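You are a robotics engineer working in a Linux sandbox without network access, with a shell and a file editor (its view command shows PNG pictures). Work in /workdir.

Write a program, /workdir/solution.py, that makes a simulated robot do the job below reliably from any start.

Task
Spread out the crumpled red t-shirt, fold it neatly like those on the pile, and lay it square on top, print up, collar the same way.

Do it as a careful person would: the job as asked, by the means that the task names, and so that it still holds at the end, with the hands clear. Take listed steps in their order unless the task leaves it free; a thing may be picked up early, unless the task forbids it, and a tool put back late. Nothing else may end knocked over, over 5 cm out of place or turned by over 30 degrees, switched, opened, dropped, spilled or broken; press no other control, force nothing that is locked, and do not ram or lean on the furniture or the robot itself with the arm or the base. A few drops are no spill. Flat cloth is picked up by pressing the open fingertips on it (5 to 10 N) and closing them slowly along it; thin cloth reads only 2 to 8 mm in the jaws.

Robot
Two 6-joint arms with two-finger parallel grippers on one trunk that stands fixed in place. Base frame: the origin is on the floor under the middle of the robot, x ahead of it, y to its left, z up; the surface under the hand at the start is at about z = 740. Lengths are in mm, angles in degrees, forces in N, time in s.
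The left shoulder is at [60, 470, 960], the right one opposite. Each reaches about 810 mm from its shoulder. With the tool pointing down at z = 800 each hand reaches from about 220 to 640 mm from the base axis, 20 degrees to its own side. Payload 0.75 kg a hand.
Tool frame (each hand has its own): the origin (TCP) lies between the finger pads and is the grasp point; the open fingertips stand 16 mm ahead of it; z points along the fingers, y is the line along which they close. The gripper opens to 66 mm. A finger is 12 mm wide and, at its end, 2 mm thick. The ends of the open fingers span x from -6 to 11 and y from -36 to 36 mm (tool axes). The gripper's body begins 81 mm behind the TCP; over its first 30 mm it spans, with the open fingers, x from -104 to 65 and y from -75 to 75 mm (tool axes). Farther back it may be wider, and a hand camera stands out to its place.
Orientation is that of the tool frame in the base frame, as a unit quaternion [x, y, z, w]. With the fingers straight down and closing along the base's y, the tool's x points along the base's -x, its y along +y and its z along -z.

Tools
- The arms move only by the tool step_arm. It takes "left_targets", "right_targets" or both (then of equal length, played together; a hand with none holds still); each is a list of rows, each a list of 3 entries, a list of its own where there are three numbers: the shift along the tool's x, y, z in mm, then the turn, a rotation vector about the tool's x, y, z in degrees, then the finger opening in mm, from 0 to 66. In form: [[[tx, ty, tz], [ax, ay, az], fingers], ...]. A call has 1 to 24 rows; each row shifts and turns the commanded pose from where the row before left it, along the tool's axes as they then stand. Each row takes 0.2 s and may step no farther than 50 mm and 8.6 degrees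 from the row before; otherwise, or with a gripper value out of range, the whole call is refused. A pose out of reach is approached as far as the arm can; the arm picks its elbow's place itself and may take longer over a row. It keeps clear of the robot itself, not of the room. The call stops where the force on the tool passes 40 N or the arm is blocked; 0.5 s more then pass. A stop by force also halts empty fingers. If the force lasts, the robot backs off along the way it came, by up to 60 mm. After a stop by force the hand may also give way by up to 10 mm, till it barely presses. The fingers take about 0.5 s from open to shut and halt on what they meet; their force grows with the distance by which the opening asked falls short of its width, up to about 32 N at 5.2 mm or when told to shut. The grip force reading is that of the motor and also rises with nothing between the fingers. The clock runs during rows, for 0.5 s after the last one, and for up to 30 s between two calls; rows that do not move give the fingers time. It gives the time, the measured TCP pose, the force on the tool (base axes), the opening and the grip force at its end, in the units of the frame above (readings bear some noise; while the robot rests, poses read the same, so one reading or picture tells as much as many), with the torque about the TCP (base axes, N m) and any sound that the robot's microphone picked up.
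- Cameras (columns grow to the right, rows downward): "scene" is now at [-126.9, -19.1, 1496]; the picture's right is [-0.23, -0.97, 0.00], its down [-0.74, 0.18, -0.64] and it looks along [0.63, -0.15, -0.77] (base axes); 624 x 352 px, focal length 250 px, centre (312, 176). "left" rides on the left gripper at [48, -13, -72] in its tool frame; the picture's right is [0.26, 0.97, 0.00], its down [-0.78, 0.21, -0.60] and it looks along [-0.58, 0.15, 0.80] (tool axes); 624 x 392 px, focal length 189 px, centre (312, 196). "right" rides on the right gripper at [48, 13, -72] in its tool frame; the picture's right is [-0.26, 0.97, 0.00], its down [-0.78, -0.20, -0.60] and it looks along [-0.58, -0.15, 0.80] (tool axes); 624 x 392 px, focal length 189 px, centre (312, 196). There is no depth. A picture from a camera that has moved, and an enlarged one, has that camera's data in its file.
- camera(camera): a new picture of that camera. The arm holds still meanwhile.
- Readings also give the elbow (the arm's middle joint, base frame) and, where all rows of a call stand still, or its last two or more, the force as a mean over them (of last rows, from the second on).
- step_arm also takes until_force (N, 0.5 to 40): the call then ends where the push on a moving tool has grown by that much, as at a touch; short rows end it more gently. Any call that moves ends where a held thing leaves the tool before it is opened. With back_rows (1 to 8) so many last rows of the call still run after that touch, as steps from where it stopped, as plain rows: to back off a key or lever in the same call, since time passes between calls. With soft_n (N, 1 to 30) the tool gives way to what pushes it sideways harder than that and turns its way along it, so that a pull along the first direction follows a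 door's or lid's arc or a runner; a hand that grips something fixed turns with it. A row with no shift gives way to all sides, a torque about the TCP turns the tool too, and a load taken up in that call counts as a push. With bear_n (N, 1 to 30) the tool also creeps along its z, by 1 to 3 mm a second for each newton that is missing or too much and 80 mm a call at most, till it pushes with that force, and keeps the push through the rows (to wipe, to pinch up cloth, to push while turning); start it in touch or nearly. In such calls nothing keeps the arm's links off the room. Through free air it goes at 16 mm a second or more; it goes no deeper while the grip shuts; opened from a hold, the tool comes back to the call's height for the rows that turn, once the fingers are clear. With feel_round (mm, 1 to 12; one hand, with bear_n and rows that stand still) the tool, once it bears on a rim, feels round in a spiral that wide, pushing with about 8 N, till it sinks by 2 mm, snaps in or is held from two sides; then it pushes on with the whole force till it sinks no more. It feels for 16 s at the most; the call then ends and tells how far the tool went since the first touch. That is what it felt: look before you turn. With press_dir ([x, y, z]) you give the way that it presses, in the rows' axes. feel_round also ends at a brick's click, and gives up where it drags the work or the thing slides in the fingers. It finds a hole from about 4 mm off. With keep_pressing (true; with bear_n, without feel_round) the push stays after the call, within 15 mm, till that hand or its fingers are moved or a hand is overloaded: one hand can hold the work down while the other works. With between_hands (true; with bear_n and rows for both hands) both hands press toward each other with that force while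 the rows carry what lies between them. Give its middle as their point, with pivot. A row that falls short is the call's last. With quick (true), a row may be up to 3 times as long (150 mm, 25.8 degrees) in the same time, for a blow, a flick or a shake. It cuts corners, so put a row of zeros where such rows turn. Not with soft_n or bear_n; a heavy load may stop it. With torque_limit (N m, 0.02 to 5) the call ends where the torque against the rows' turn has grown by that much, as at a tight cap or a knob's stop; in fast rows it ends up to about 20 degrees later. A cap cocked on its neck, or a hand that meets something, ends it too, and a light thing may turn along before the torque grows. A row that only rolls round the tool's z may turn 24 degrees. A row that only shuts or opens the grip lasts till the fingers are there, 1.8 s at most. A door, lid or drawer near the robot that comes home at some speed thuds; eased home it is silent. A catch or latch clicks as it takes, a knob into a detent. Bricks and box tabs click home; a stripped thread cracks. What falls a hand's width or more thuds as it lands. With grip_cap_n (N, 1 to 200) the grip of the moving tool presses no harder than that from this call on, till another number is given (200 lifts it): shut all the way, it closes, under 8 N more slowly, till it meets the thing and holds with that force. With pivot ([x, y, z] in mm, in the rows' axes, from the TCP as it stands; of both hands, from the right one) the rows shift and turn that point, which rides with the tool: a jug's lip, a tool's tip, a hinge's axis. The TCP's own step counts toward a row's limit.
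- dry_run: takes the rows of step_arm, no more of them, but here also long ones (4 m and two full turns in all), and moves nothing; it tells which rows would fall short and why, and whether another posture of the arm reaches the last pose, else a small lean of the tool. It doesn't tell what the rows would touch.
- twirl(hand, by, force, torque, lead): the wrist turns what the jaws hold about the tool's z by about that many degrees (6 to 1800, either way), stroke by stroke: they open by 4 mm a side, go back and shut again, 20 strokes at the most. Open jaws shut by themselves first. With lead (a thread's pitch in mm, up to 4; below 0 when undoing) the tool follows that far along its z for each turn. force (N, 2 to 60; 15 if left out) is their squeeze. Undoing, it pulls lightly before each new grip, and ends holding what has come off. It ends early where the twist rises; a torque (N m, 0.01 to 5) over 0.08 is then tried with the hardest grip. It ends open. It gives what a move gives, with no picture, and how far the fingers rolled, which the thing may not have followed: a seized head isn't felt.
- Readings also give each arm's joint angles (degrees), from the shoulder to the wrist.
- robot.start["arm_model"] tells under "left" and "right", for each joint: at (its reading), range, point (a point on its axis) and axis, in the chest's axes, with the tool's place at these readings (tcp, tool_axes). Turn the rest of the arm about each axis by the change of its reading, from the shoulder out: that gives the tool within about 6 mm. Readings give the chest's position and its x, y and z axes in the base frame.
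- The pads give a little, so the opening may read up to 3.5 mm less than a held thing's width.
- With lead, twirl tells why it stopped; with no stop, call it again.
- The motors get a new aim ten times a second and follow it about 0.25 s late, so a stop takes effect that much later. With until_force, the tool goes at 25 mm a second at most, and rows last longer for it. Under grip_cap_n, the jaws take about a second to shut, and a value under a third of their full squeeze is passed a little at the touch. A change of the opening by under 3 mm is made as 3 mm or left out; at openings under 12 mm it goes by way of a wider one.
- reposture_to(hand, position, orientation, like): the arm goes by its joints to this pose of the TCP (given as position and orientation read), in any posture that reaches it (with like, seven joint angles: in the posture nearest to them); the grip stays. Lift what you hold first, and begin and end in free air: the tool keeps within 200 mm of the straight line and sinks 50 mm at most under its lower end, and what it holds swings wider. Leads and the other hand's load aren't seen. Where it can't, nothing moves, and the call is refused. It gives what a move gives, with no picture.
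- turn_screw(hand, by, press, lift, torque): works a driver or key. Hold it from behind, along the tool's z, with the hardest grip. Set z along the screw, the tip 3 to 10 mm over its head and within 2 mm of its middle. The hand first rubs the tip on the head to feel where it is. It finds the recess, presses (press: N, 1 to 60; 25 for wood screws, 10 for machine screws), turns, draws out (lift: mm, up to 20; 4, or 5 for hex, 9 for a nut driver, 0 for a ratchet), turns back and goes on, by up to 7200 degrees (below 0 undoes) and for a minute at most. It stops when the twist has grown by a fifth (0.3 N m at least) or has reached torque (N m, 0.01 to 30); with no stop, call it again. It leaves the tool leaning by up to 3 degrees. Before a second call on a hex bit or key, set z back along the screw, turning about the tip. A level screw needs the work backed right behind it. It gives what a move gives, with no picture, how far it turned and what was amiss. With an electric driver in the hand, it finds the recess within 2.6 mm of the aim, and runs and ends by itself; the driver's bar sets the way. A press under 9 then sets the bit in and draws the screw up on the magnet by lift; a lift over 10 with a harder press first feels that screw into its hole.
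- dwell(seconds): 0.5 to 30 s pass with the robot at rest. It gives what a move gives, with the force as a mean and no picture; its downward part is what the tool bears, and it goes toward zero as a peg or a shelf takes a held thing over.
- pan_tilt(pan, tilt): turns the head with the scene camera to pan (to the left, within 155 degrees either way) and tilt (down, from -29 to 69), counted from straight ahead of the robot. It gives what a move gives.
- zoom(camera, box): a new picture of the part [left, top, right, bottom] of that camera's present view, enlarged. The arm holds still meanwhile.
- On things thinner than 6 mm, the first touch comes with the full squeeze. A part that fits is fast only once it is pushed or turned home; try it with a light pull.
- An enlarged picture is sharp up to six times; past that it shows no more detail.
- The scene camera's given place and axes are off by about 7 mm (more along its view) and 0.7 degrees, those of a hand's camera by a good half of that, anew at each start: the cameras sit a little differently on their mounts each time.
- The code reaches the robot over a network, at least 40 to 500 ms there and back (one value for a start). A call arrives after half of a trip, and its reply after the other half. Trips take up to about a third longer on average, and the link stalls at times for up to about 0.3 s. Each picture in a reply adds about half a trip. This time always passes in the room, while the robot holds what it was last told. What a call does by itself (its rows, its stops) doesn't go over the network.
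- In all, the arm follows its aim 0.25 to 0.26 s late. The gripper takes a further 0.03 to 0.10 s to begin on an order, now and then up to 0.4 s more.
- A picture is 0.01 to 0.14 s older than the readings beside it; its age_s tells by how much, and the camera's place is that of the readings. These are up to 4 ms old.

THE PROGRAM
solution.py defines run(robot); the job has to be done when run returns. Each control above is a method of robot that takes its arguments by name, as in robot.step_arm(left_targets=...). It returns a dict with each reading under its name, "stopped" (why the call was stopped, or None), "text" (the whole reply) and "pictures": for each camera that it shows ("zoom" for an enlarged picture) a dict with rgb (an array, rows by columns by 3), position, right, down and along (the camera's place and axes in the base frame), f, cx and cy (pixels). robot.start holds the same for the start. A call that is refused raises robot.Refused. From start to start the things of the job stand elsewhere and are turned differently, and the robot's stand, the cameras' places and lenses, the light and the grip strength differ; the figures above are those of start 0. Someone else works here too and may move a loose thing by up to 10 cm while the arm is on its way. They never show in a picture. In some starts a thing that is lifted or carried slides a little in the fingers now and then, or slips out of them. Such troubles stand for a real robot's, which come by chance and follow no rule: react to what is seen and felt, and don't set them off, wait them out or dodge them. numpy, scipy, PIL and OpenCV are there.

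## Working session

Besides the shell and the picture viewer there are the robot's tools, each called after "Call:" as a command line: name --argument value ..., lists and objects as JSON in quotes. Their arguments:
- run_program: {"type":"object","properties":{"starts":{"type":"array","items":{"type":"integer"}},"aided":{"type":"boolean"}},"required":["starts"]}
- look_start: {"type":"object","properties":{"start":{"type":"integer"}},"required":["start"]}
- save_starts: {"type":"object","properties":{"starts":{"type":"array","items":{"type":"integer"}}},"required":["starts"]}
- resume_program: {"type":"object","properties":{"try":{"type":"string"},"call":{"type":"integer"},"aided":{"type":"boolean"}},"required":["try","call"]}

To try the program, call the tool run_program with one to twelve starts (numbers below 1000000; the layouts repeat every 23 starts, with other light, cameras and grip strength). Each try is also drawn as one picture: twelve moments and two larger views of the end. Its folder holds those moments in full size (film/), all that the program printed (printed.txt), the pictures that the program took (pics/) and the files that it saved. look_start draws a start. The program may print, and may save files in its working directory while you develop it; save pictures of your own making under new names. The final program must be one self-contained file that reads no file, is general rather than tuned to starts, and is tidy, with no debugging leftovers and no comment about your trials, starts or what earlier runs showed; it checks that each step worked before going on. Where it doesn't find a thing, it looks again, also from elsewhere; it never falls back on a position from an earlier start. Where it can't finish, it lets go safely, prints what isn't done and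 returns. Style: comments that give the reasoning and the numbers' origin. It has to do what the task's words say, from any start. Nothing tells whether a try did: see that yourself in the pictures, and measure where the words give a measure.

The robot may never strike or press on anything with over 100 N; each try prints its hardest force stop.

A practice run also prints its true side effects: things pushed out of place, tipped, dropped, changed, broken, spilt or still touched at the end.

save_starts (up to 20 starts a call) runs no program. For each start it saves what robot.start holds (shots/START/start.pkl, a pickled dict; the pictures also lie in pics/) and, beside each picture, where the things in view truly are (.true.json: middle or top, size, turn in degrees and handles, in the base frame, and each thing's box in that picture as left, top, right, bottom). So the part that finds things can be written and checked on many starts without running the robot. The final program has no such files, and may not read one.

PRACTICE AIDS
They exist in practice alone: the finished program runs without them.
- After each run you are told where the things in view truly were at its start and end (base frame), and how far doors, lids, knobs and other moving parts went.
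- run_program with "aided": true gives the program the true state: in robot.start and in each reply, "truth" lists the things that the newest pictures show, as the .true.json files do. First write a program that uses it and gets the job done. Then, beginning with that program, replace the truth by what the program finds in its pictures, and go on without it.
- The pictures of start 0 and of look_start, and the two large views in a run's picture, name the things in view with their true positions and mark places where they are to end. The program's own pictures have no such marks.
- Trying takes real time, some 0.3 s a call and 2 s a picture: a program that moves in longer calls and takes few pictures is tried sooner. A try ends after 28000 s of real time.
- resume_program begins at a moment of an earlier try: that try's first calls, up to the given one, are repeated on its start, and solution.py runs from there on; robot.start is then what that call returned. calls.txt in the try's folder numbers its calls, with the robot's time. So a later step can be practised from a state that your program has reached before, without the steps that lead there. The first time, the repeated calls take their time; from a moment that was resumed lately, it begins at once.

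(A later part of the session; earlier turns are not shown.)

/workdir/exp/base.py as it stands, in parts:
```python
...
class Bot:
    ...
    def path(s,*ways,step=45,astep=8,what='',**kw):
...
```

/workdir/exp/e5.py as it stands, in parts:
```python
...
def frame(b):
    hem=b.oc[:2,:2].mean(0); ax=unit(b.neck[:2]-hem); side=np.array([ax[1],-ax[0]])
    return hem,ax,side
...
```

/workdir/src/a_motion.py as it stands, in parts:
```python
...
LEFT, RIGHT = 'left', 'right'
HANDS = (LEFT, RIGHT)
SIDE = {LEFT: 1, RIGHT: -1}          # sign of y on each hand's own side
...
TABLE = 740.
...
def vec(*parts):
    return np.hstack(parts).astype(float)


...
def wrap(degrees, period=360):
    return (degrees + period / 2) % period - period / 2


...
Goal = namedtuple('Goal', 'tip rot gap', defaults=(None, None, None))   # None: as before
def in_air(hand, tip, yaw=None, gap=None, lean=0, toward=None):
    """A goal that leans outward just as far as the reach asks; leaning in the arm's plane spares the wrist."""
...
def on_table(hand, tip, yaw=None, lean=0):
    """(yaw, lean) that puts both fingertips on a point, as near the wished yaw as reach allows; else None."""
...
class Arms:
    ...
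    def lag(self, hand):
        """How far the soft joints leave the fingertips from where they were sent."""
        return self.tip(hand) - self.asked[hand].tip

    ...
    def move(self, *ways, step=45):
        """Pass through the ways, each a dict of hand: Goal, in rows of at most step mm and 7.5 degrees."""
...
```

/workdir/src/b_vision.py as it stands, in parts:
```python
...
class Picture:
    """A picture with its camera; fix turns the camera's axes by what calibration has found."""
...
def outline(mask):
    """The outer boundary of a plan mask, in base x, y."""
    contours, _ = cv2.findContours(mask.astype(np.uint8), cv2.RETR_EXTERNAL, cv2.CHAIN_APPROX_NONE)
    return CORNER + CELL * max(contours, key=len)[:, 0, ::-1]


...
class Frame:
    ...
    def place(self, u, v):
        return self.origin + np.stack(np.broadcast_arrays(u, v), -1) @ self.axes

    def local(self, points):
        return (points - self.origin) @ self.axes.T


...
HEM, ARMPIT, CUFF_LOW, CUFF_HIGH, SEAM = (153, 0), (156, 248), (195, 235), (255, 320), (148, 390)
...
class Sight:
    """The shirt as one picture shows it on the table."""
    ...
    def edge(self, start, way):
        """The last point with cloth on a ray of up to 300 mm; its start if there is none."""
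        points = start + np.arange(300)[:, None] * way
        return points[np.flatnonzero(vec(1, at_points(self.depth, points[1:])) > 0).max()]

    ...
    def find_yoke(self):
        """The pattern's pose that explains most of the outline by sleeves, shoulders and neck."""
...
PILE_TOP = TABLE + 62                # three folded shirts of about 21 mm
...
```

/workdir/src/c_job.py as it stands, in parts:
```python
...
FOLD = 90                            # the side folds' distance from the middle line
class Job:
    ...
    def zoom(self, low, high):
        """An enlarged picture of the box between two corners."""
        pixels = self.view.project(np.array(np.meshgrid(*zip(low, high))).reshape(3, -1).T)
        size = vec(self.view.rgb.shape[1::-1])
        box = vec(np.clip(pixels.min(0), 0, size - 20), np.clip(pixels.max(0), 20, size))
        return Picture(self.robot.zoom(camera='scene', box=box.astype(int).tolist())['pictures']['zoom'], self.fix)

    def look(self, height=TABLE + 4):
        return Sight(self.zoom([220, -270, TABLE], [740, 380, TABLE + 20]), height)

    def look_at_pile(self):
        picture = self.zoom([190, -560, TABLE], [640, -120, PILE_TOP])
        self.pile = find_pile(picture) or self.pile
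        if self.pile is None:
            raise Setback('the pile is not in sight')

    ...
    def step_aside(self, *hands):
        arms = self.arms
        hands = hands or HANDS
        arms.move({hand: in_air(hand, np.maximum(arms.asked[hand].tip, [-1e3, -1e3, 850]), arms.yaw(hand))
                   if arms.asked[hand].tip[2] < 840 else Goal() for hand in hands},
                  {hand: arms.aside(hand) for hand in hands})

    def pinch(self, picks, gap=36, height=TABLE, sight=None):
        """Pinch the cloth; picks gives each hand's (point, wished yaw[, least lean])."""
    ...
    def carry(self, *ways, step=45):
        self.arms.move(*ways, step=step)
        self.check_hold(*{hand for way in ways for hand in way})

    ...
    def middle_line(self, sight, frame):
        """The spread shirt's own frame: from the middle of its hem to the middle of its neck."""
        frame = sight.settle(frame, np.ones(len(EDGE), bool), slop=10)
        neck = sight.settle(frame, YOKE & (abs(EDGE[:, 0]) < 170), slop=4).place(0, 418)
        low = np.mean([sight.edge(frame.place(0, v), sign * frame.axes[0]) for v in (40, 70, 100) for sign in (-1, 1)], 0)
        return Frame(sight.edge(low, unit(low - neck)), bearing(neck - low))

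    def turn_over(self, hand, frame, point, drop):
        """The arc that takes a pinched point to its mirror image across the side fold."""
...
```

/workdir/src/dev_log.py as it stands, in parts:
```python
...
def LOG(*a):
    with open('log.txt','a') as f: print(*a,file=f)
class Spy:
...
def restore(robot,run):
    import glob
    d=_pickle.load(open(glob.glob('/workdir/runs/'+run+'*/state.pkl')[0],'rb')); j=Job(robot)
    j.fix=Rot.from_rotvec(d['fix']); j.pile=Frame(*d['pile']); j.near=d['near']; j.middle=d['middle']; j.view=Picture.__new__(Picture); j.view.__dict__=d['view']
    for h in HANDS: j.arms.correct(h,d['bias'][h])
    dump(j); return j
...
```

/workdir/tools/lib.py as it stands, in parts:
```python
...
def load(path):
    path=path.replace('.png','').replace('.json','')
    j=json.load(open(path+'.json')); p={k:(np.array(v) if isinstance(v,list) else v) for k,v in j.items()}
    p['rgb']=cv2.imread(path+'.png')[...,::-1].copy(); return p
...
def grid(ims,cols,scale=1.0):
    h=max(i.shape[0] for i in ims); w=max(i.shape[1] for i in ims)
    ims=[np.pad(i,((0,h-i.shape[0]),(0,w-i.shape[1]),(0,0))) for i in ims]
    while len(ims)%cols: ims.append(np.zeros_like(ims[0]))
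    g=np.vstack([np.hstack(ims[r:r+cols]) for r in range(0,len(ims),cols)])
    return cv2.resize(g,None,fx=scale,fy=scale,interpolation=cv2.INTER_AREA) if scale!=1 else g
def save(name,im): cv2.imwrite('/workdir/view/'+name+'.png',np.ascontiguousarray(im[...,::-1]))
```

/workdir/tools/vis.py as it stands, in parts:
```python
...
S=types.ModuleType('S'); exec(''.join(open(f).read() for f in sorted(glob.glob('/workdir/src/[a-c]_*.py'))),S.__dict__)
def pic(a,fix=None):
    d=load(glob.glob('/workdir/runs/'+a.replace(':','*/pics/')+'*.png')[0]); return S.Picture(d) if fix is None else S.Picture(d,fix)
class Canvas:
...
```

```bash
cd /workdir; cat src/c_job.py; cat src/dev_log.py; cat build.sh; cat exp/j1.py exp/j3.py
```

```text
# ---------------------------------------------------------------- the job

GRIP_U, GRIP_V = 148, 372            # where the shoulders are pinched: at the seams, 18 mm inside their edge
FOLD = 90                            # the side folds' distance from the middle line


class Job:
    def __init__(self, robot):
        self.robot, self.arms = robot, Arms(robot)
        self.fix = Rot.identity()
        self.view = self.pile = None
        self.near = self.middle = 0      # where the table begins in x, and the y along which the work is done

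    # ------------------------------------------------------------ looking

    def turn_head(self, pan=0, tilt=45):
        self.robot.pan_tilt(pan=pan, tilt=tilt)
        self.view = Picture(self.robot.camera(camera='scene')['pictures']['scene'])

    def zoom(self, low, high):
        """An enlarged picture of the box between two corners."""
        pixels = self.view.project(np.array(np.meshgrid(*zip(low, high))).reshape(3, -1).T)
        size = vec(self.view.rgb.shape[1::-1])
        box = vec(np.clip(pixels.min(0), 0, size - 20), np.clip(pixels.max(0), 20, size))
        return Picture(self.robot.zoom(camera='scene', box=box.astype(int).tolist())['pictures']['zoom'], self.fix)

    def look(self, height=TABLE + 4):
        return Sight(self.zoom([220, -270, TABLE], [740, 380, TABLE + 20]), height)

    def look_at_pile(self):
        picture = self.zoom([190, -560, TABLE], [640, -120, PILE_TOP])
        self.pile = find_pile(picture) or self.pile
        if self.pile is None:
            raise Setback('the pile is not in sight')

    def calibrate(self):
        """Make the scene camera and the hands agree, by showing it the shut fingertips from the side."""
        arms = self.arms
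        box = [250, -230, TABLE], [640, 230, TABLE + 100]
        empty = self.zoom(*box)
        shown = []
        for x in (310, 560):
            arms.move(*({hand: Goal(vec(x, y * SIDE[hand], z), attitude(-80 * SIDE[hand], 42), 0) for hand in HANDS}
                        for y, z in ((80, 870), (80, 835))))
            picture = self.zoom(*box)
            for hand in HANDS:
                pixel = find_fingertip(picture, empty, arms.tip(hand), arms.rot(hand))
                if pixel is not None:
                    shown.append((hand, arms.tip(hand) - picture.place, picture.ray(pixel)))
        if len(shown) >= 3:
            # What the hands have in common is the camera's error; what is left over is each hand's own.
            self.fix = Rot.align_vectors([sum(unit(read) for _, read, _ in shown)], [sum(ray for _, _, ray in shown)])[0]
            for hand in HANDS:
                rays = [(read, self.fix.apply(ray)) for whose, read, ray in shown if whose == hand]
                arms.correct(hand, np.mean([ray * read[2] / ray[2] - read for read, ray in rays], 0))
        self.step_aside()

    def survey(self):
        """Find the pile and the table's near edge, and choose where to work."""
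        self.look_at_pile()
        sight = self.look()
        self.near = find_near_edge(sight)
        # The spread shirt's sleeve must clear the pile; else the middle is best for both arms' reach.
        self.middle = max(self.pile.origin[1] + PILE_SIZE[0] / 2 + 12 + CUFF_HIGH[0], 10)

    # ------------------------------------------------------------ handling cloth

    def step_aside(self, *hands):
        arms = self.arms
        hands = hands or HANDS
        arms.move({hand: in_air(hand, np.maximum(arms.asked[hand].tip, [-1e3, -1e3, 850]), arms.yaw(hand))
                   if arms.asked[hand].tip[2] < 840 else Goal() for hand in hands},
                  {hand: arms.aside(hand) for hand in hands})

    def pinch(self, picks, gap=36, height=TABLE, sight=None):
        """Pinch the cloth; picks gives each hand's (point, wished yaw[, least lean])."""
        arms = self.arms
        places, rots = {}, {}
        for hand, (point, *wish) in picks.items():
            places[hand] = vec(point, height)
            pose = on_table(hand, places[hand], *wish)
            if pose is None:
                raise Setback('the %s hand does not reach the place to pinch' % hand)
            rots[hand] = attitude(*pose)
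        arms.move({hand: Goal(places[hand] + [0, 0, 95], rots[hand], gap) for hand in picks},
                  {hand: Goal(places[hand] + [0, 0, 45]) for hand in picks})
        if sight is not None and area(opened(self.look().mask & (sight.depth < -12), 3)) > 600:
            raise Setback('the shirt has been moved')
        lag = {hand: arms.lag(hand) for hand in picks}
        arms.move({hand: Goal(places[hand] - [0, 0, 2] - lag[hand]) for hand in picks}, step=25)
        # The arm gives about 1.5 N a mm, so an aim 6 mm under the touch makes the 5 to 10 N of a pinch.
        arms.move({hand: Goal(arms.asked[hand].tip + [0, 0, (arms.lag(hand) - lag[hand])[2] - 6]) for hand in picks},
                  {hand: Goal(gap=0) for hand in picks}, {hand: Goal() for hand in picks})
        self.check_hold(*picks)

    def check_hold(self, *hands):
        for hand in hands:
            if not self.arms.holds(hand):
                raise Setback('the %s hand has no cloth in it' % hand)

    def carry(self, *ways, step=45):
        self.arms.move(*ways, step=step)
        self.check_hold(*{hand for way in ways for hand in way})

    def let_go(self, *hands, gap=30):
        self.arms.move({hand: Goal(gap=gap) for hand in hands})
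        self.step_aside(*hands)

    # ------------------------------------------------------------ spreading out

    def take_corner(self, sight):
        """Pinch the heap's sharpest corner: folds are round, so this is likely a corner of the shirt itself."""
        edge = outline(sight.mask)
        cloth = sight.mask.astype(np.float32)
        blunt = np.mean([at_points(cv2.filter2D(cloth, -1, disc(r) / disc(r).sum()), edge) for r in (6, 10, 16, 25)], 0)
        hand = LEFT if edge[:, 1].mean() > -130 else RIGHT
        for index in np.argsort(blunt + np.linalg.norm(edge - SHOULDER[hand][:2], axis=1) / 8000):
            around = PLAN[sight.mask & (np.linalg.norm(PLAN - edge[index], axis=2) < 30)]
            point = edge[index] + 14 * unit(around.mean(0) - edge[index])
            if point[0] > self.near + 10 and on_table(hand, vec(point, TABLE)):
                self.pinch({hand: (point,)}, sight=sight)
                return hand
        raise Setback('the shirt is out of reach')

    def trail(self, hand):
        """Let the shirt hang from this hand, then draw it aside so that its lowest end comes to lie on the table."""
        side, x = SIDE[hand], 365
        y = -45 if hand == LEFT else 90
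        # The shirt's diagonal is 520 long: at 560 over the table all of it hangs free.
        self.carry({hand: in_air(hand, self.arms.asked[hand].tip + [0, 0, 150])}, {hand: in_air(hand, [x, y, TABLE + 560])})
        self.carry({hand: in_air(hand, [x, y + 50 * side, TABLE + 530])}, {hand: in_air(hand, [x, y + 220 * side, TABLE + 370])})
        edge = outline(self.look().mask)
        end = edge[np.argmin(edge[:, 1] * side)]
        edge = edge[np.linalg.norm(edge - end, axis=1) < 160]
        # Of that end the far side is taken, which the camera sees without the hanging part in the way.
        outward = direction(-50 * side)
        return edge[np.argmax(edge @ outward)] - 14 * outward

    @staticmethod
    def pair(x, y, z, span, square=False):
        """Both hands abreast, span apart; if square, closing along x and leaning straight ahead."""
        def goal(hand, ahead):
            tip = [ahead, y + SIDE[hand] * span / 2, z]
            return in_air(hand, tip, -90 * SIDE[hand], toward=0) if square else in_air(hand, tip)

        reached = min(goal(hand, x).tip[0] for hand in HANDS)
        return {hand: goal(hand, reached) for hand in HANDS}

    def hanging(self, x):
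        """Masks of the shirt and its print in the upright plane at x, and the y and z of their pixels."""
        z, y = np.meshgrid(np.arange(1220, 700, -CELL), np.arange(-300, 420, CELL), indexing='ij')
        rgb = self.zoom([x, -250, TABLE], [x, 380, 1200]).sample(np.dstack([np.full_like(y, x), y, z]))
        return *shirt_in(rgb), y, z

    def stretch(self, y):
        """Raise both hands and part them till the cloth between them is nearly straight; gives their distance."""
        span = np.linalg.norm(self.arms.tip(LEFT) - self.arms.tip(RIGHT))
        self.carry(self.pair(480, y, 1090, span - 20), self.pair(600, y, 1140, span))
        for _ in range(3):
            mask, _, ys, zs = self.hanging(600)
            between = (abs(ys[0] - y) < span / 8) & mask.any(0)
            if not between.any():
                raise Setback('the shirt is not seen hanging')
            sag = np.mean([self.arms.tip(hand)[2] for hand in HANDS]) - np.median(zs[mask.argmax(0), 0][between])
            slack = 8 * max(sag, 0) ** 2 / (3 * span)     # a parabola's length beyond its chord
            LOG('span', span, 'sag', sag, 'slack', slack)
            if slack < 12 or span >= 490:
                break
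            span = min(span + 0.75 * slack, 490)
            self.carry(self.pair(600, y, 1140, span))
        return span

    def shake_out(self, sight):
        """From a heap to a shirt laid out by its diagonal, which leaves neck and shoulders flat."""
        hand = self.take_corner(sight)
        self.pinch({OTHER[hand]: (self.trail(hand),)})
        y = self.middle + 25
        span = self.stretch(y)
        x = self.near + 60
        self.carry(self.pair(x + 270, y, 1080, span), self.pair(x + 40, y, 825, span), self.pair(x, y, 765, span))
        self.let_go(*HANDS)

    def lay_by_shoulders(self, sight, frame):
        """Hang the shirt from its shoulders and lay it toward the robot, so that the hem trails flat."""
        points = sorted(frame.place([-GRIP_U, GRIP_U], GRIP_V), key=lambda point: -point[1])
        self.pinch({hand: (point, frame.heading + 90) for hand, point in zip(HANDS, points)}, 40, sight=sight)
        end = self.near + 420 - GRIP_V
        far = end + GRIP_V + 45

        def at(x, height):
            return self.pair(x, self.middle, TABLE + height, 2 * GRIP_U + 8, square=True)

        self.carry({hand: in_air(hand, vec(point, 860), self.arms.yaw(hand)) for hand, point in zip(HANDS, points)},
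                   at(520, 340), at(far, GRIP_V + 40))
        self.hanging(far)
        self.carry(at(far, GRIP_V + 8), at(far - 60, GRIP_V - 40), at(end + 90, 75), at(end + 30, 25), at(end, 10))
        self.let_go(*HANDS)

    # ------------------------------------------------------------ folding

    def middle_line(self, sight, frame):
        """The spread shirt's own frame: from the middle of its hem to the middle of its neck."""
        frame = sight.settle(frame, np.ones(len(EDGE), bool), slop=10)
        neck = sight.settle(frame, YOKE & (abs(EDGE[:, 0]) < 170), slop=4).place(0, 418)
        low = np.mean([sight.edge(frame.place(0, v), sign * frame.axes[0]) for v in (40, 70, 100) for sign in (-1, 1)], 0)
        return Frame(sight.edge(low, unit(low - neck)), bearing(neck - low))

    def turn_over(self, hand, frame, point, drop):
        """The arc that takes a pinched point to its mirror image across the side fold."""
        u, v = frame.local(point)
        radius = abs(u) - FOLD
        ways = []
        for part in np.linspace(0, 1, 7)[1:]:
            across = np.sign(u) * (FOLD + radius * np.cos(np.pi * part))
            # Flatter than a circle, so that the flap never gets taut and pulls at the body.
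            height = TABLE + 0.7 * radius * np.sin(np.pi * part) + drop * part
            ways.append({hand: in_air(hand, vec(frame.place(across, v), height), self.arms.yaw(hand))})
        return ways

    def fold_sleeves(self, sight, frame):
        picks = {}
        for hand in HANDS:
            sign = np.sign(frame.axes[0, 1]) * SIDE[hand]
            along = unit(vec(sign * 0.82, -0.57)) @ frame.axes
            picks[hand] = (sight.edge(frame.place(sign * 150, 335), along) - 20 * along, frame.heading)
        self.pinch(picks, 40, sight=sight)
        for hand, drop in zip(HANDS, (16, 24)):
            self.carry(*self.turn_over(hand, frame, picks[hand][0], drop), step=35)
            self.let_go(hand)

    def fold_hem_sides(self, sight, frame):
        picks = {}
        for hand in HANDS:
            sign = np.sign(frame.axes[0, 1]) * SIDE[hand]
            v = next(v for v in range(45, 200, 5) if on_table(hand, vec(frame.place(sign * 35, v), TABLE)) or v == 195)
            picks[hand] = (sight.edge(frame.place(0, v), sign * frame.axes[0]) - 16 * sign * frame.axes[0], frame.heading)
        self.pinch(picks, 36, sight=sight)
        for hand in HANDS:
            self.carry(*self.turn_over(hand, frame, picks[hand][0], 12), step=35)
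            self.let_go(hand)


# ---- dev logging
import time as _time, pickle as _pickle, os as _os
_T=[_time.time()]
def LOG(*a):
    with open('log.txt','a') as f: print(*a,file=f)
class Spy:
    def __init__(s,robot): s.r=robot; s.start=robot.start; s.Refused=robot.Refused; s.n=0; s.truth(robot.start)
    def truth(s,r):
        for t in r.get('truth') or []:
            if 'own_corners' in t: s.shirt=t; LOG('     truth',np.array(t['own_corners']).astype(int).tolist(),'neck',np.array(t['neck']).astype(int).tolist(),'open',t['lies_open'],'top',t['top_z'],'corners',np.array(t['corners']).astype(int).tolist())
            if t['name']=='folded green t-shirt' and t['centre'][2]>785: s.pile=t
    def __getattr__(s,name):
        def call(**kw):
            import sys
            r=getattr(s.r,name)(**kw); s.n+=1
            fr=sys._getframe(1); who=[]
            while fr and len(who)<2:
                if fr.f_code.co_name not in('play','move','run','<module>'): who.append(fr.f_code.co_name)
                fr=fr.f_back
            line=f"{s.n} t={r.get('clock','')} real={_time.time()-_T[0]:.0f} {name} {'<'.join(who)}"; _T[0]=_time.time()
            if name=='step_arm':
                for h in HANDS:
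                    if h+'_targets' in kw:
                        tip=np.array(r[h+'_position'])+Rot.from_quat(r[h+'_orientation']).apply(TIP)
                        line+=f" | {h[0]} {tip.round().astype(int).tolist()} F{np.round(r[h+'_contact_force']).astype(int).tolist()} gap {r[h+'_finger_gap']}/{r[h+'_grip_force']:.0f}"
                extra=[l for l in r['text'].split('\n') if not l.startswith(('left_','right_','chest','head','clock','left joints','right joints'))]
                if extra or r['stopped']: line+=f"\n    !! {r['stopped']} {extra}"
            LOG(line); s.truth(r); return r
        return call
def dump(j): _pickle.dump(dict(fix=j.fix.as_rotvec(),bias=j.arms.bias,pile=(j.pile.origin,j.pile.heading),near=j.near,middle=j.middle,view=j.view.__dict__),open('state.pkl','wb'))
def restore(robot,run):
    import glob
    d=_pickle.load(open(glob.glob('/workdir/runs/'+run+'*/state.pkl')[0],'rb')); j=Job(robot)
    j.fix=Rot.from_rotvec(d['fix']); j.pile=Frame(*d['pile']); j.near=d['near']; j.middle=d['middle']; j.view=Picture.__new__(Picture); j.view.__dict__=d['view']
    for h in HANDS: j.arms.correct(h,d['bias'][h])
    dump(j); return j
def variant():
    import fcntl
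    with open('/workdir/exp/queue','r+') as f:
        fcntl.flock(f,fcntl.LOCK_EX); L=f.read().strip().split('\n'); f.seek(0); f.truncate(); f.write('\n'.join(L[1:]+L[:1])+'\n')
    LOG('variant',L[0]); print(L[0]); return eval('dict('+L[0]+')')
#!/bin/bash
cd /workdir; cat src/[a-c]_*.py src/dev_log.py exp/$1.py > solution.py; python -m py_compile solution.py
def run(robot):
    robot=Spy(robot); j=Job(robot)
    try:
        j.turn_head(); j.step_aside(); j.calibrate(); j.survey()
        LOG('fix',j.fix.as_rotvec(degrees=True),j.arms.bias,'pile',j.pile.origin,j.pile.heading,'near',j.near,'middle',j.middle); dump(j)
        j.shake_out(j.look(TABLE+10))
        s=j.look(); f=s.find_yoke(); m=s.matches(f); LOG('yoke',f.origin,f.heading,m[YOKE].mean(),m[NECK].mean())
        j.lay_by_shoulders(s,f)
        s=j.look(); f=s.find_yoke(); m=s.matches(f); LOG('yoke',f.origin,f.heading,m[YOKE].mean(),m[NECK].mean(),m.mean())
    except Setback as e: print(e)
def strip(s,f):
    for v in range(20,420,40): LOG('   v',v,[round(f.local(s.edge(f.place(0,v),sg*f.axes[0]))[0]) for sg in(-1,1)])
def run(robot):
    robot=Spy(robot); j=restore(robot,'014_start0'); a=j.arms
    try:
        s=j.look(); f=j.middle_line(s,s.find_yoke()); LOG('frame',f.origin,f.heading)
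        j.fold_sleeves(s,f)
        s=j.look(TABLE+8); strip(s,f)
        j.fold_hem_sides(s,f)
        s=j.look(TABLE+10); strip(s,f)
    except Setback as e: print(e)
```

```bash
cd /workdir; ls runs; ls runs/018_start0 runs/018_start0/pics; cat runs/018_start0/calls.txt | cut -c1-160 | tail -30; cat tools/multi.py tools/vis.py tools/log.sh
```

```text
002_start1
004_start0
005_start0
006_start0
006_start1
006_start2
007_start0
008_start0
009_start0
010_start0
010_start1
010_start2
010_start3
010_start4
010_start7
011_start7
012_start0
012_start21
012_start4
012_start9
013_start0
013_start21
013_start4
013_start9
014_start0
014_start4
015_start0
016_start0
017_start0
018_start0
runs/018_start0:
calls.txt
film
film.png
log.txt
pics
printed.txt
solution.py
state.pkl

runs/018_start0/pics:
058_zoom.json
058_zoom.png
061_zoom.json
061_zoom.png
073_zoom.json
073_zoom.png
075_zoom.json
075_zoom.png
087_zoom.json
087_zoom.png
38 58.4 s camera
39 62.8 s step_arm
40 63.0 s zoom
41 67.3 s step_arm
42 67.5 s zoom
43 68.8 s step_arm
44 72.5 s step_arm
45 72.7 s zoom
46 75.8 s step_arm
47 76.0 s zoom
48 77.5 s step_arm
49 83.6 s step_arm
50 86.8 s step_arm
51 87.9 s step_arm
52 91.6 s step_arm
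53 94.7 s step_arm
54 95.9 s step_arm
55 99.4 s step_arm
56 99.6 s zoom
57 103.3 s step_arm
58 103.5 s zoom
59 105.0 s step_arm
60 106.5 s step_arm
61 108.7 s step_arm
62 109.8 s step_arm
63 113.3 s step_arm
64 115.7 s step_arm
65 116.8 s step_arm
66 120.7 s step_arm
67 120.9 s zoom
import sys; sys.path.insert(0,'/workdir/tools')
from lib import *
# usage: multi.py cols scale RUN:from[:to] ...
ims=[]
for a in sys.argv[3:]:
    r,lo,hi=(a.split(':')+['999'])[:3]
    for f in sorted(glob.glob(f'/workdir/runs/{r}*/pics/*.png')):
        n=int(os.path.basename(f).split('_')[0])
        if int(lo)<=n<=int(hi) and n>0:
            im=cv2.imread(f)[...,::-1].copy(); cv2.putText(im,f'{r}:{n}',(4,20),0,0.7,(255,255,0),2); ims.append(im)
save('a',grid(ims,int(sys.argv[1]),float(sys.argv[2]))); print(len(ims))
import sys; sys.path.insert(0,'/workdir/tools'); sys.path.insert(0,'/workdir')
from lib import load,grid,save,glob,np,cv2
import time,types
S=types.ModuleType('S'); exec(''.join(open(f).read() for f in sorted(glob.glob('/workdir/src/[a-c]_*.py'))),S.__dict__)
def pic(a,fix=None):
    d=load(glob.glob('/workdir/runs/'+a.replace(':','*/pics/')+'*.png')[0]); return S.Picture(d) if fix is None else S.Picture(d,fix)
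class Canvas:
    def __init__(s,p,z=744,x0=200,x1=740,y0=-280,y1=400,k=1.25,label=''):
        s.x1,s.y1,s.k=x1,y1,k
        X,Y=np.meshgrid(np.arange(x1,x0,-k),np.arange(y1,y0,-k),indexing='ij'); s.im=p.sample(np.dstack([X,Y,X*0+z]))
        for x in range(-1000,1000,50):
            for y in range(-1000,1000,50): s.dot([x,y],(0,255,255),2 if x%100==0 and y%100==0 else 1)
        for x in range(300,800,100): cv2.putText(s.im,str(x),(1,s.px([x,0])[1]+4),0,.4,(255,255,255),1)
        for y in range(-500,600,100): cv2.putText(s.im,str(y),(s.px([0,y])[0]-12,s.im.shape[0]-3),0,.4,(255,255,255),1)
        cv2.putText(s.im,label,(30,14),0,.5,(255,255,0),1)
    def px(s,p): return (int(round((s.y1-p[1])/s.k)),int(round((s.x1-p[0])/s.k)))
    def dot(s,p,c=(255,255,255),r=1): cv2.circle(s.im,s.px(p),r,c,-1)
    def poly(s,P,c=(255,255,255)): cv2.polylines(s.im,[np.array([s.px(p) for p in P])],True,c,1)
def yoke(p,label='',**k):
    t=time.time(); g=S.Sight(p); t1=time.time(); f=g.find_yoke(); m=g.matches(f)
    print(label,'%.2f %.2f s'%(t1-t,time.time()-t1),f.origin.round(),round(f.heading),'yoke %.2f neck %.2f all %.2f'%(m[S.YOKE].mean(),m[S.NECK].mean(),m.mean()),'print',S.area(g.printed),'area',S.area(g.mask))
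    c=Canvas(p,label=label,**k); c.poly(S.outline(g.mask),(0,0,255))
    for e,ok in zip(f.place(*S.EDGE.T),m): c.dot(e,(0,255,0) if ok else (255,255,255))
    return c.im
if __name__=='__main__':
    save('a',grid([yoke(pic(a),a) for a in sys.argv[2:]],int(sys.argv[1])))
#!/bin/bash
# usage: log.sh run [from]
awk -v f=${2:-0} '/^[0-9]+ t=/{n=$1} n>=f' /workdir/runs/$1*/log.txt | sed 's/ corners.*//; s/step_arm //' | grep -v "zoom zoom" | awk '!(/truth/ && $0==p){print} /truth/{p=$0}' | cut -c1-230
```

View /workdir/start0/pics/000_scene.png

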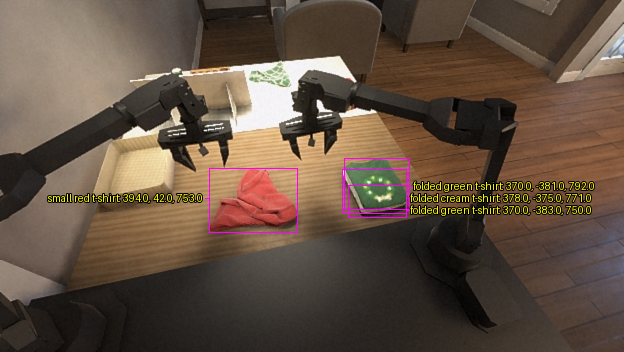

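```bash
cd /workdir; python - <<'E'
import sys; sys.path.insert(0,'tools')
from vis import *
save('a',grid([Canvas(pic('018_start0:'+n),x0=200,x1=700,y0=-250,y1=330,k=1.1,label=n).im for n in ('058','073','087')],3))
E
tools/log.sh 018 | cut -c1-200 | tail -42
```

```text
     truth [[632, 109, 763], [646, -71, 758], [377, 15, 791], [360, 5, 757]] neck [239, 17, 742] open 0.54 top 798.0
10 t=95.9 real=12 let_go<fold_sleeves | r [361, 39, 772] F[0, -1, 2] gap 30.4/0
     truth [[632, 109, 763], [645, -74, 759], [376, 6, 789], [361, 1, 756]] neck [239, 17, 742] open 0.55 top 794.0
11 t=99.4 real=23 step_aside<let_go | r [303, -470, 984] F[6, 1, 0] gap 40.3/0
     truth [[632, 109, 763], [645, -74, 759], [392, -6, 778], [362, 1, 757]] neck [239, 17, 742] open 0.55 top 790.0
   v 20 [-112, 127]
   v 60 [-113, 121]
   v 100 [-107, 116]
   v 140 [-99, 112]
   v 180 [-94, 106]
   v 220 [-86, 103]
   v 260 [-78, 97]
   v 300 [-75, 96]
   v 340 [-72, 96]
   v 380 [-68, 96]
13 t=103.3 real=6 pinch<fold_hem_sides | l [606, 135, 800] F[0, 1, 3] gap 35.6/0 | r [616, -81, 796] F[-12, -11, 2] gap 36.2/0
15 t=105.0 real=7 pinch<fold_hem_sides | l [601, 129, 747] F[3, -2, 10] gap 35.4/0 | r [612, -73, 748] F[-11, -10, 9] gap 36.0/0
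     truth [[630, 107, 747], [644, -70, 760], [392, -7, 777], [362, 1, 757]] neck [239, 17, 742] open 0.54 top 790.0
16 t=106.5 real=15 pinch<fold_hem_sides | l [599, 124, 748] F[12, -11, 9] gap 4.3/32 | r [612, -70, 747] F[9, 8, 5] gap 3.4/31
     truth [[624, 121, 747], [637, -63, 762], [395, -9, 776], [364, 0, 757]] neck [239, 17, 742] open 0.53 top 791.0
17 t=108.7 real=20 carry<fold_hem_sides | l [606, 125, 762] F[-16, 9, 2] gap 4.2/32
     truth [[632, 121, 761], [637, -63, 762], [398, -7, 776], [368, 3, 757]] neck [244, 19, 742] open 0.53 top 791.0
18 t=109.8 real=9 let_go<fold_hem_sides | l [607, 125, 762] F[-15, 10, 3] gap 30.2/0
     truth [[638, 115, 746], [637, -63, 762], [398, -7, 776], [367, 3, 757]] neck [244, 19, 742] open 0.54 top 791.0
19 t=113.3 real=27 step_aside<let_go | l [306, 469, 983] F[7, 0, 1] gap 40.2/0
     truth [[638, 115, 747], [637, -63, 762], [398, -7, 776], [367, 3, 757]] neck [244, 19, 742] open 0.54 top 791.0
20 t=115.7 real=20 carry<fold_hem_sides | r [614, -52, 752] F[5, 2, 0] gap 3.2/32
     truth [[638, 115, 747], [638, -45, 763], [398, -7, 776], [367, 3, 757]] neck [244, 19, 742] open 0.53 top 791.0
21 t=116.8 real=8 let_go<fold_hem_sides | r [614, -51, 753] F[3, 2, -1] gap 30.2/0
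     truth [[638, 115, 747], [643, -47, 767], [398, -7, 776], [367, 3, 757]] neck [244, 19, 742] open 0.53 top 791.0
22 t=120.7 real=11 step_aside<let_go | r [305, -469, 986] F[7, 0, 1] gap 40.2/0
     truth [[638, 115, 747], [642, -45, 764], [398, -7, 776], [367, 3, 757]] neck [244, 19, 742] open 0.53 top 791.0
   v 20 [-108, 103]
   v 60 [-109, 111]
   v 100 [-107, 110]
   v 140 [-101, 108]
   v 180 [-94, 104]
   v 220 [-88, 99]
   v 260 [-80, 95]
   v 300 [-77, 94]
   v 340 [-73, 94]
   v 380 [-69, 94]
```

View /workdir/view/a.png

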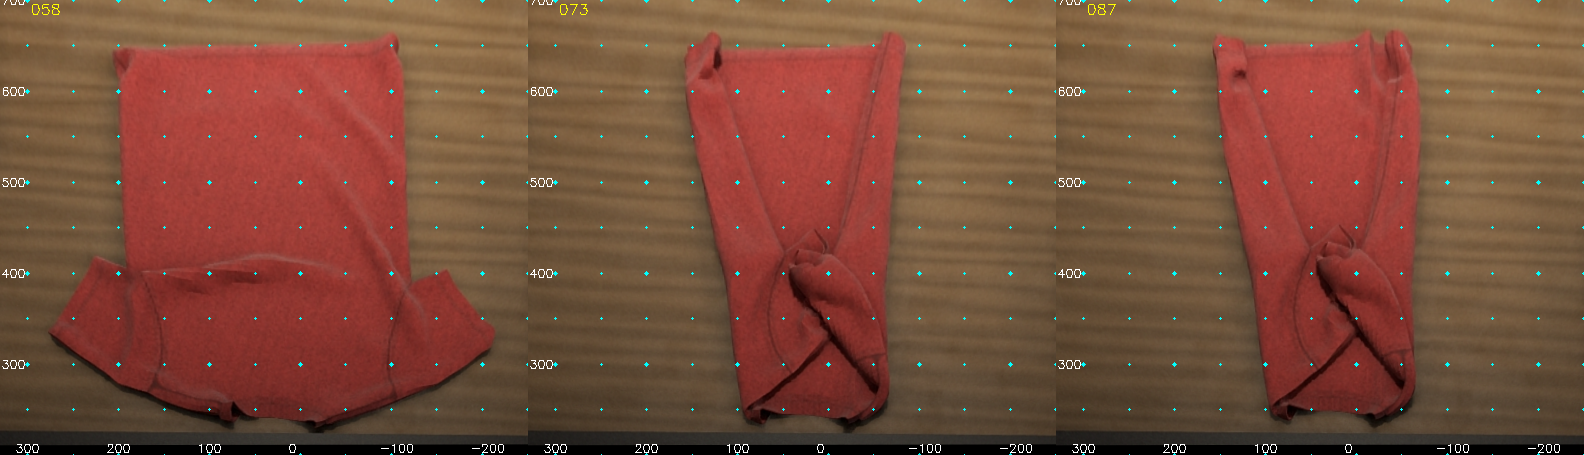

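```bash
cd /workdir; cat >> tools/vis.py <<'E'
E
python - <<'E'
import re
s=open('/workdir/tools/vis.py').read()
s=s.replace("""    d=load(glob.glob('/workdir/runs/'+a.replace(':','*/pics/')+'*.png')[0]); return S.Picture(d) if fix is None else S.Picture(d,fix)""",
"""    f=glob.glob('/workdir/runs/'+a.replace(':','*/pics/')+'*.png')[0]; d=load(f); st=os.path.dirname(f)+'/../state.pkl'
    if fix is None and os.path.exists(st): fix=S.Rot.from_rotvec(pickle.load(open(st,'rb'))['fix'])
    return S.Picture(d) if fix is None else S.Picture(d,fix)""").replace("import time,types","import time,types,os,pickle")
open('/workdir/tools/vis.py','w').write(s)
E
python - <<'E'
import sys; sys.path.insert(0,'tools')
from vis import *
p=pic('018_start0:058'); s=S.Sight(p); f=S.Job.middle_line(None,s,s.find_yoke()); print(f.origin,f.heading)
for v in range(20,420,30): print(v,[round(f.local(s.edge(f.place(0,v),sg*f.axes[0]))[0]) for sg in(-1,1)],end='; ')
print(pickle.load(open('runs/018_start0/state.pkl','rb'))['bias'])
E
tools/log.sh 018 | cut -c1-200 | head -22; python tools/multi.py 1 1 018:73:73; ls runs/018_start0/film
```

```text
[644.77391521  35.6899387 ] -176.57757234300126
20 [-158, 155]; 50 [-156, 157]; 80 [-156, 156]; 110 [-156, 156]; 140 [-155, 156]; 170 [-157, 156]; 200 [-157, 155]; 230 [-191, 157]; 260 [-209, 202]; 290 [-229, 225]; 320 [-232, 248]; 350 [-192, 222]; 380 [-137, 174]; 410 [-52, 86]; {'left': array([0.33029411, 0.17359609, 0.        ]), 'right': array([-6.56830196e-01, -9.93897978e-02, -5.68434189e-14])}
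     truth [[630, 196, 751], [641, -112, 742], [314, -218, 748], [323, 254, 755]] neck [236, 23, 742] open 0.94 top 770.0
frame [644.77391521  35.6899387 ] -176.57757234300126
2 t=75.8 real=7 pinch<fold_sleeves | l [350, 228, 798] F[1, -1, 3] gap 40.0/0 | r [371, -188, 798] F[2, 2, 4] gap 40.2/0
4 t=77.5 real=6 pinch<fold_sleeves | l [343, 224, 743] F[0, 2, 18] gap 40.2/1 | r [366, -185, 743] F[0, -1, 13] gap 39.8/0
     truth [[630, 196, 751], [641, -112, 742], [315, -218, 749], [326, 252, 749]] neck [236, 23, 742] open 0.94 top 770.0
5 t=83.6 real=104 pinch<fold_sleeves | l [345, 221, 743] F[0, 1, 19] gap 3.8/9 | r [365, -181, 742] F[-2, -2, 15] gap 2.3/31
     truth [[626, 194, 751], [641, -113, 742], [322, -224, 749], [334, 232, 750]] neck [240, 21, 742] open 0.94 top 771.0
6 t=86.8 real=56 carry<fold_sleeves | l [367, -2, 762] F[-8, 13, 2] gap 3.6/9
     truth [[633, 109, 762], [641, -113, 742], [322, -224, 749], [358, 9, 764]] neck [239, 19, 742] open 0.73 top 775.0
7 t=87.9 real=18 let_go<fold_sleeves | l [367, -3, 761] F[-3, 6, 1] gap 29.6/0
     truth [[632, 110, 763], [641, -113, 742], [322, -224, 749], [356, 9, 765]] neck [239, 19, 742] open 0.74 top 774.0
8 t=91.6 real=50 step_aside<let_go | l [303, 469, 982] F[6, 0, -2] gap 39.6/0
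     truth [[632, 110, 763], [641, -113, 742], [322, -224, 749], [362, 0, 766]] neck [239, 19, 742] open 0.74 top 773.0
9 t=94.7 real=40 carry<fold_sleeves | r [361, 38, 774] F[2, 2, 3] gap 2.3/32
     truth [[632, 109, 763], [646, -71, 758], [377, 15, 791], [360, 5, 757]] neck [239, 17, 742] open 0.54 top 798.0
10 t=95.9 real=12 let_go<fold_sleeves | r [361, 39, 772] F[0, -1, 2] gap 30.4/0
     truth [[632, 109, 763], [645, -74, 759], [376, 6, 789], [361, 1, 756]] neck [239, 17, 742] open 0.55 top 794.0
11 t=99.4 real=23 step_aside<let_go | r [303, -470, 984] F[6, 1, 0] gap 40.3/0
     truth [[632, 109, 763], [645, -74, 759], [392, -6, 778], [362, 1, 757]] neck [239, 17, 742] open 0.55 top 790.0
   v 20 [-112, 127]
   v 60 [-113, 121]
   v 100 [-107, 116]
1
00_48s.png
01_55s.png
02_63s.png
03_69s.png
04_76s.png
05_84s.png
06_92s.png
07_99s.png
08_105s.png
09_113s.png
10_121s.png
11_121s.png
```

View /workdir/view/a.png

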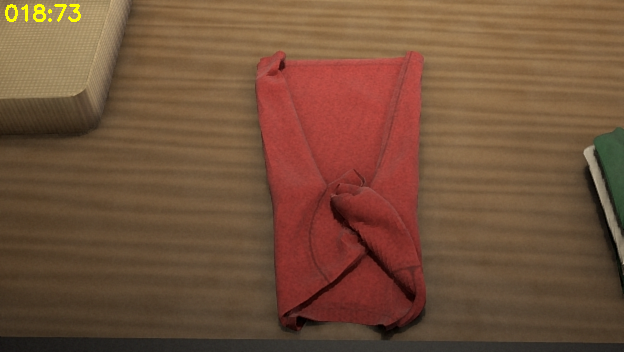

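```bash
cd /workdir
python - <<'E'
s=open('/workdir/src/c_job.py').read()
i=s.index("    def turn_over(")
s=s[:i]+'''    def turn_over(self, paths, drop, yaws=None):
        """Carry each hand's pinch along an arc from one point to another, and let go of it on the move."""
        arms = self.arms
        begun = {hand: arms.yaw(hand) for hand in paths}

        def at(hand, part, height, gap=0):
            begin, end = paths[hand]
            tip = vec(begin + part * (end - begin), TABLE + height) - self.sag[hand]
            if yaws is None:
                return in_air(hand, tip, begun[hand], gap)
            yaw = begun[hand] + min(part, 1) * wrap(yaws[hand] - begun[hand])
            return in_air(hand, tip, yaw, gap, lean=32, toward=yaw)

        length = {hand: np.linalg.norm(end - begin) for hand, (begin, end) in paths.items()}
        # Flatter than a half circle, so that the flap never gets taut and pulls at the rest.
        self.carry(*({hand: at(hand, (1 - np.cos(angle)) / 2, (12 + 0.28 * length[hand]) * np.sin(angle) + drop * angle / np.pi)
                      for hand in paths} for angle in np.linspace(0, np.pi, 7)[1:]), step=35)
        # The end stands upright in the jaws; going on as they open, the trailing finger wipes it flat.
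        arms.move(*({hand: at(hand, 1 + on / length[hand], drop + up, 24) for hand in paths}
                    for on, up in ((6, 0), (22, 0), (45, 4), (55, 45))))

    def fold_hem_sides(self, sight, frame, ends):
        paths = {}
        for hand in HANDS:
            sign = np.sign(frame.axes[0, 1]) * SIDE[hand]
            v = next(v for v in range(40, 200, 5) if on_table(hand, vec(frame.place(sign * 40, v), TABLE)) or v == 195)
            paths[hand] = (sight.edge(frame.place(0, v), sign * frame.axes[0]) - 15 * sign * frame.axes[0],
                           frame.place(sign * ends[hand], v))
        self.pinch({hand: (paths[hand][0], frame.heading) for hand in HANDS}, 36, sight=sight)
        for hand in HANDS:
            self.turn_over({hand: paths[hand]}, 14)
            self.step_aside(hand)

    def fold_sleeves(self, sight, frame, extra):
        paths = {}
        edge = frame.local(outline(sight.mask))
        for hand in HANDS:
            sign = np.sign(frame.axes[0, 1]) * SIDE[hand]
            u, v = edge[np.argmax(edge @ [sign, 0.15])] - [20 * sign, 3]
            paths[hand] = (frame.place(u, v), frame.place(sign * (2 * FOLD + extra[hand]) - u, v))
        self.pinch({hand: (paths[hand][0], frame.heading) for hand in HANDS}, 40, sight=sight)
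        for hand, drop in zip(HANDS, (16, 22)):
            self.turn_over({hand: paths[hand]}, drop)
            self.step_aside(hand)

    def fold_in_half(self, sight, frame):
        paths = {}
        edge = frame.local(outline(sight.mask))
        crease = np.percentile(edge[:, 1], 97) - PACKET[1]
        for hand in HANDS:
            sign = np.sign(frame.axes[0, 1]) * SIDE[hand]
            u, v = edge[np.argmax(edge @ [sign, -1])] + [-17 * sign, 17]
            while not on_table(hand, vec(frame.place(u, v), TABLE)) and v < 80:
                v += 2
            paths[hand] = (frame.place(u, v), frame.place(sign * (FOLD - 15), 2 * crease - v - 35))
        self.pinch({hand: (paths[hand][0],) for hand in HANDS}, 44, sight=sight)
        self.turn_over(paths, 30, {hand: frame.heading + 180 - 105 * SIDE[hand] for hand in HANDS})
        self.step_aside()

    def carry_to_pile(self, sight, frame):
        edge = frame.local(outline(sight.mask))
        middle = np.mean(np.percentile(edge[:, 0], [8, 92]))
        fold = sight.edge(frame.place(middle, 320), -frame.axes[1])
        self.pinch({RIGHT: (fold + 18 * frame.axes[1], frame.heading - 90)}, 48, sight=sight)
        twist = wrap(self.arms.yaw(RIGHT) - frame.heading - 180)
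        pile = self.pile

        def at(v, height):
            return {RIGHT: in_air(RIGHT, vec(pile.place(0, v), PILE_TOP + height), pile.heading + twist)}

        self.carry(*({RIGHT: in_air(RIGHT, vec(fold + on * frame.axes[1], TABLE + up), self.arms.yaw(RIGHT))}
                     for on, up in ((30, 50), (90, 150), (150, 250))))
        SNAP(self)
        self.carry(at(150, 240), at(150, 175))
        SNAP(self)
        self.carry(at(70, 150), at(-30, 65), at(-85, 18), step=30)
        SNAP(self)
        self.arms.move({RIGHT: Goal(gap=36)}, at(-95, 90))
        self.step_aside(RIGHT)
'''
s=s.replace("FOLD = 90  ","PACKET = vec(181, 221)\nFOLD = 90  ")
s=s.replace("        lag = {hand: arms.lag(hand) for hand in picks}\n","        lag = {hand: arms.lag(hand) for hand in picks}\n        self.sag.update({hand: lag[hand] * [0, 0, 1] for hand in picks})\n")
s=s.replace("        self.view = self.pile = None\n","        self.view = self.pile = None\n        self.sag = {}\n")
open('/workdir/src/c_job.py','w').write(s)
E
cat >> src/dev_log.py <<'E'
def SNAP(j,low=(200,-520,740),high=(620,200,1050)): j.zoom(low,high)
def strip(s,f,vs=range(20,420,55)): LOG('   widths',[(v,)+tuple(round(f.local(s.edge(f.place(0,v),sg*f.axes[0]))[0]) for sg in(-1,1)) for v in vs])
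E
cat > exp/j4.py <<'E'
def run(robot):
    robot=Spy(robot); j=restore(robot,'014_start0'); a=j.arms
    try:
        s=j.look(); f=j.middle_line(s,s.find_yoke()); LOG('frame',f.origin,f.heading)
        j.fold_hem_sides(s,f,{LEFT:50,RIGHT:65})
        s=j.look(TABLE+5); strip(s,f)
        j.fold_sleeves(s,f,{LEFT:35,RIGHT:25})
        s=j.look(TABLE+10); strip(s,f)
        j.fold_in_half(s,f)
        s=j.look(TABLE+15); strip(s,f)
        j.carry_to_pile(s,f)
        j.look_at_pile()
    except Setback as e: print(e)
E
./build.sh j4; cat tools/fake.py | head -80; cat /tmp/f.py
```

```text
import sys,pickle,json,numpy as np,os
sys.path.insert(0,'/workdir')
from scipy.spatial.transform import Rotation as Rot
import solution
class Refused(Exception): pass
class Fake:
    Refused=Refused
    def __init__(s,i):
        s.start=pickle.load(open(f'/workdir/shots/{i}/start.pkl','rb')); s.r=dict(s.start); s.k=0
    def step_arm(s,**kw):
        s.r=dict(s.r)
        for h in ('left','right'):
            for t,a,g in kw.get(h+'_targets',[]):
                assert np.linalg.norm(t)<=50 and np.linalg.norm(a)<=8.6,(t,a)
                R=Rot.from_quat(s.r[h+'_orientation']); s.r[h+'_position']=(np.array(s.r[h+'_position'])+R.apply(t)).tolist(); R=R*Rot.from_rotvec(a,degrees=True); s.r[h+'_orientation']=R.as_quat().tolist(); s.r[h+'_finger_gap']=max(g,2.3)
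                sp=solution.spare_reach(h,np.array(s.r[h+'_position'])+R.apply(solution.TIP),R)
                if sp<3: print('reach',h,np.round(s.r[h+'_position']),round(sp))
        s.r['clock']=round(s.r['clock']+.7+.2*max(len(v) for k,v in kw.items() if 'targets' in k),1)
        return s.r
    def pan_tilt(s,**k): return s.r
    def camera(s,**k): return {'pictures':s.start['pictures']}
    def zoom(s,**k): return {'pictures':{'zoom':s.start['pictures']['scene']}}
os.makedirs('/tmp/fake',exist_ok=True); os.chdir('/tmp/fake'); open('log.txt','w')
solution.run(Fake(int(sys.argv[1])))
import sys; sys.argv=['x','0']
src=open('/workdir/tools/fake.py').read().replace("solution.run(Fake(int(sys.argv[1])))","")
exec(src); S=solution
import numpy as np
for near,mid in ((228,10),(280,75)):
    j=S.Job(S.Spy(Fake(0))); j.turn_head(); j.step_aside(); j.calibrate(); j.near=near; j.middle=mid; j.fix=S.Rot.identity()
    sg=j.look(); h=j.take_corner(sg); j.trail(h); j.pinch({'right':([470,50],)})
    j.hanging=lambda x:(np.ones((260,360),bool)*(np.arange(260)>100)[:,None],None,*np.meshgrid(np.arange(1220,700,-2),np.arange(-300,420,2),indexing='ij')[::-1])
    y=j.middle+25; span=j.stretch(y); x=j.near+60
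    j.carry(j.pair(x + 270, y, 1080, span, None), j.pair(x + 40, y, 825, span, None), j.pair(x, y, 765, span, None)); j.let_go(*S.HANDS)
    j.lay_by_shoulders(None,S.Frame([120,150+mid],-36))
print(open('log.txt').read()[-3200:])
```

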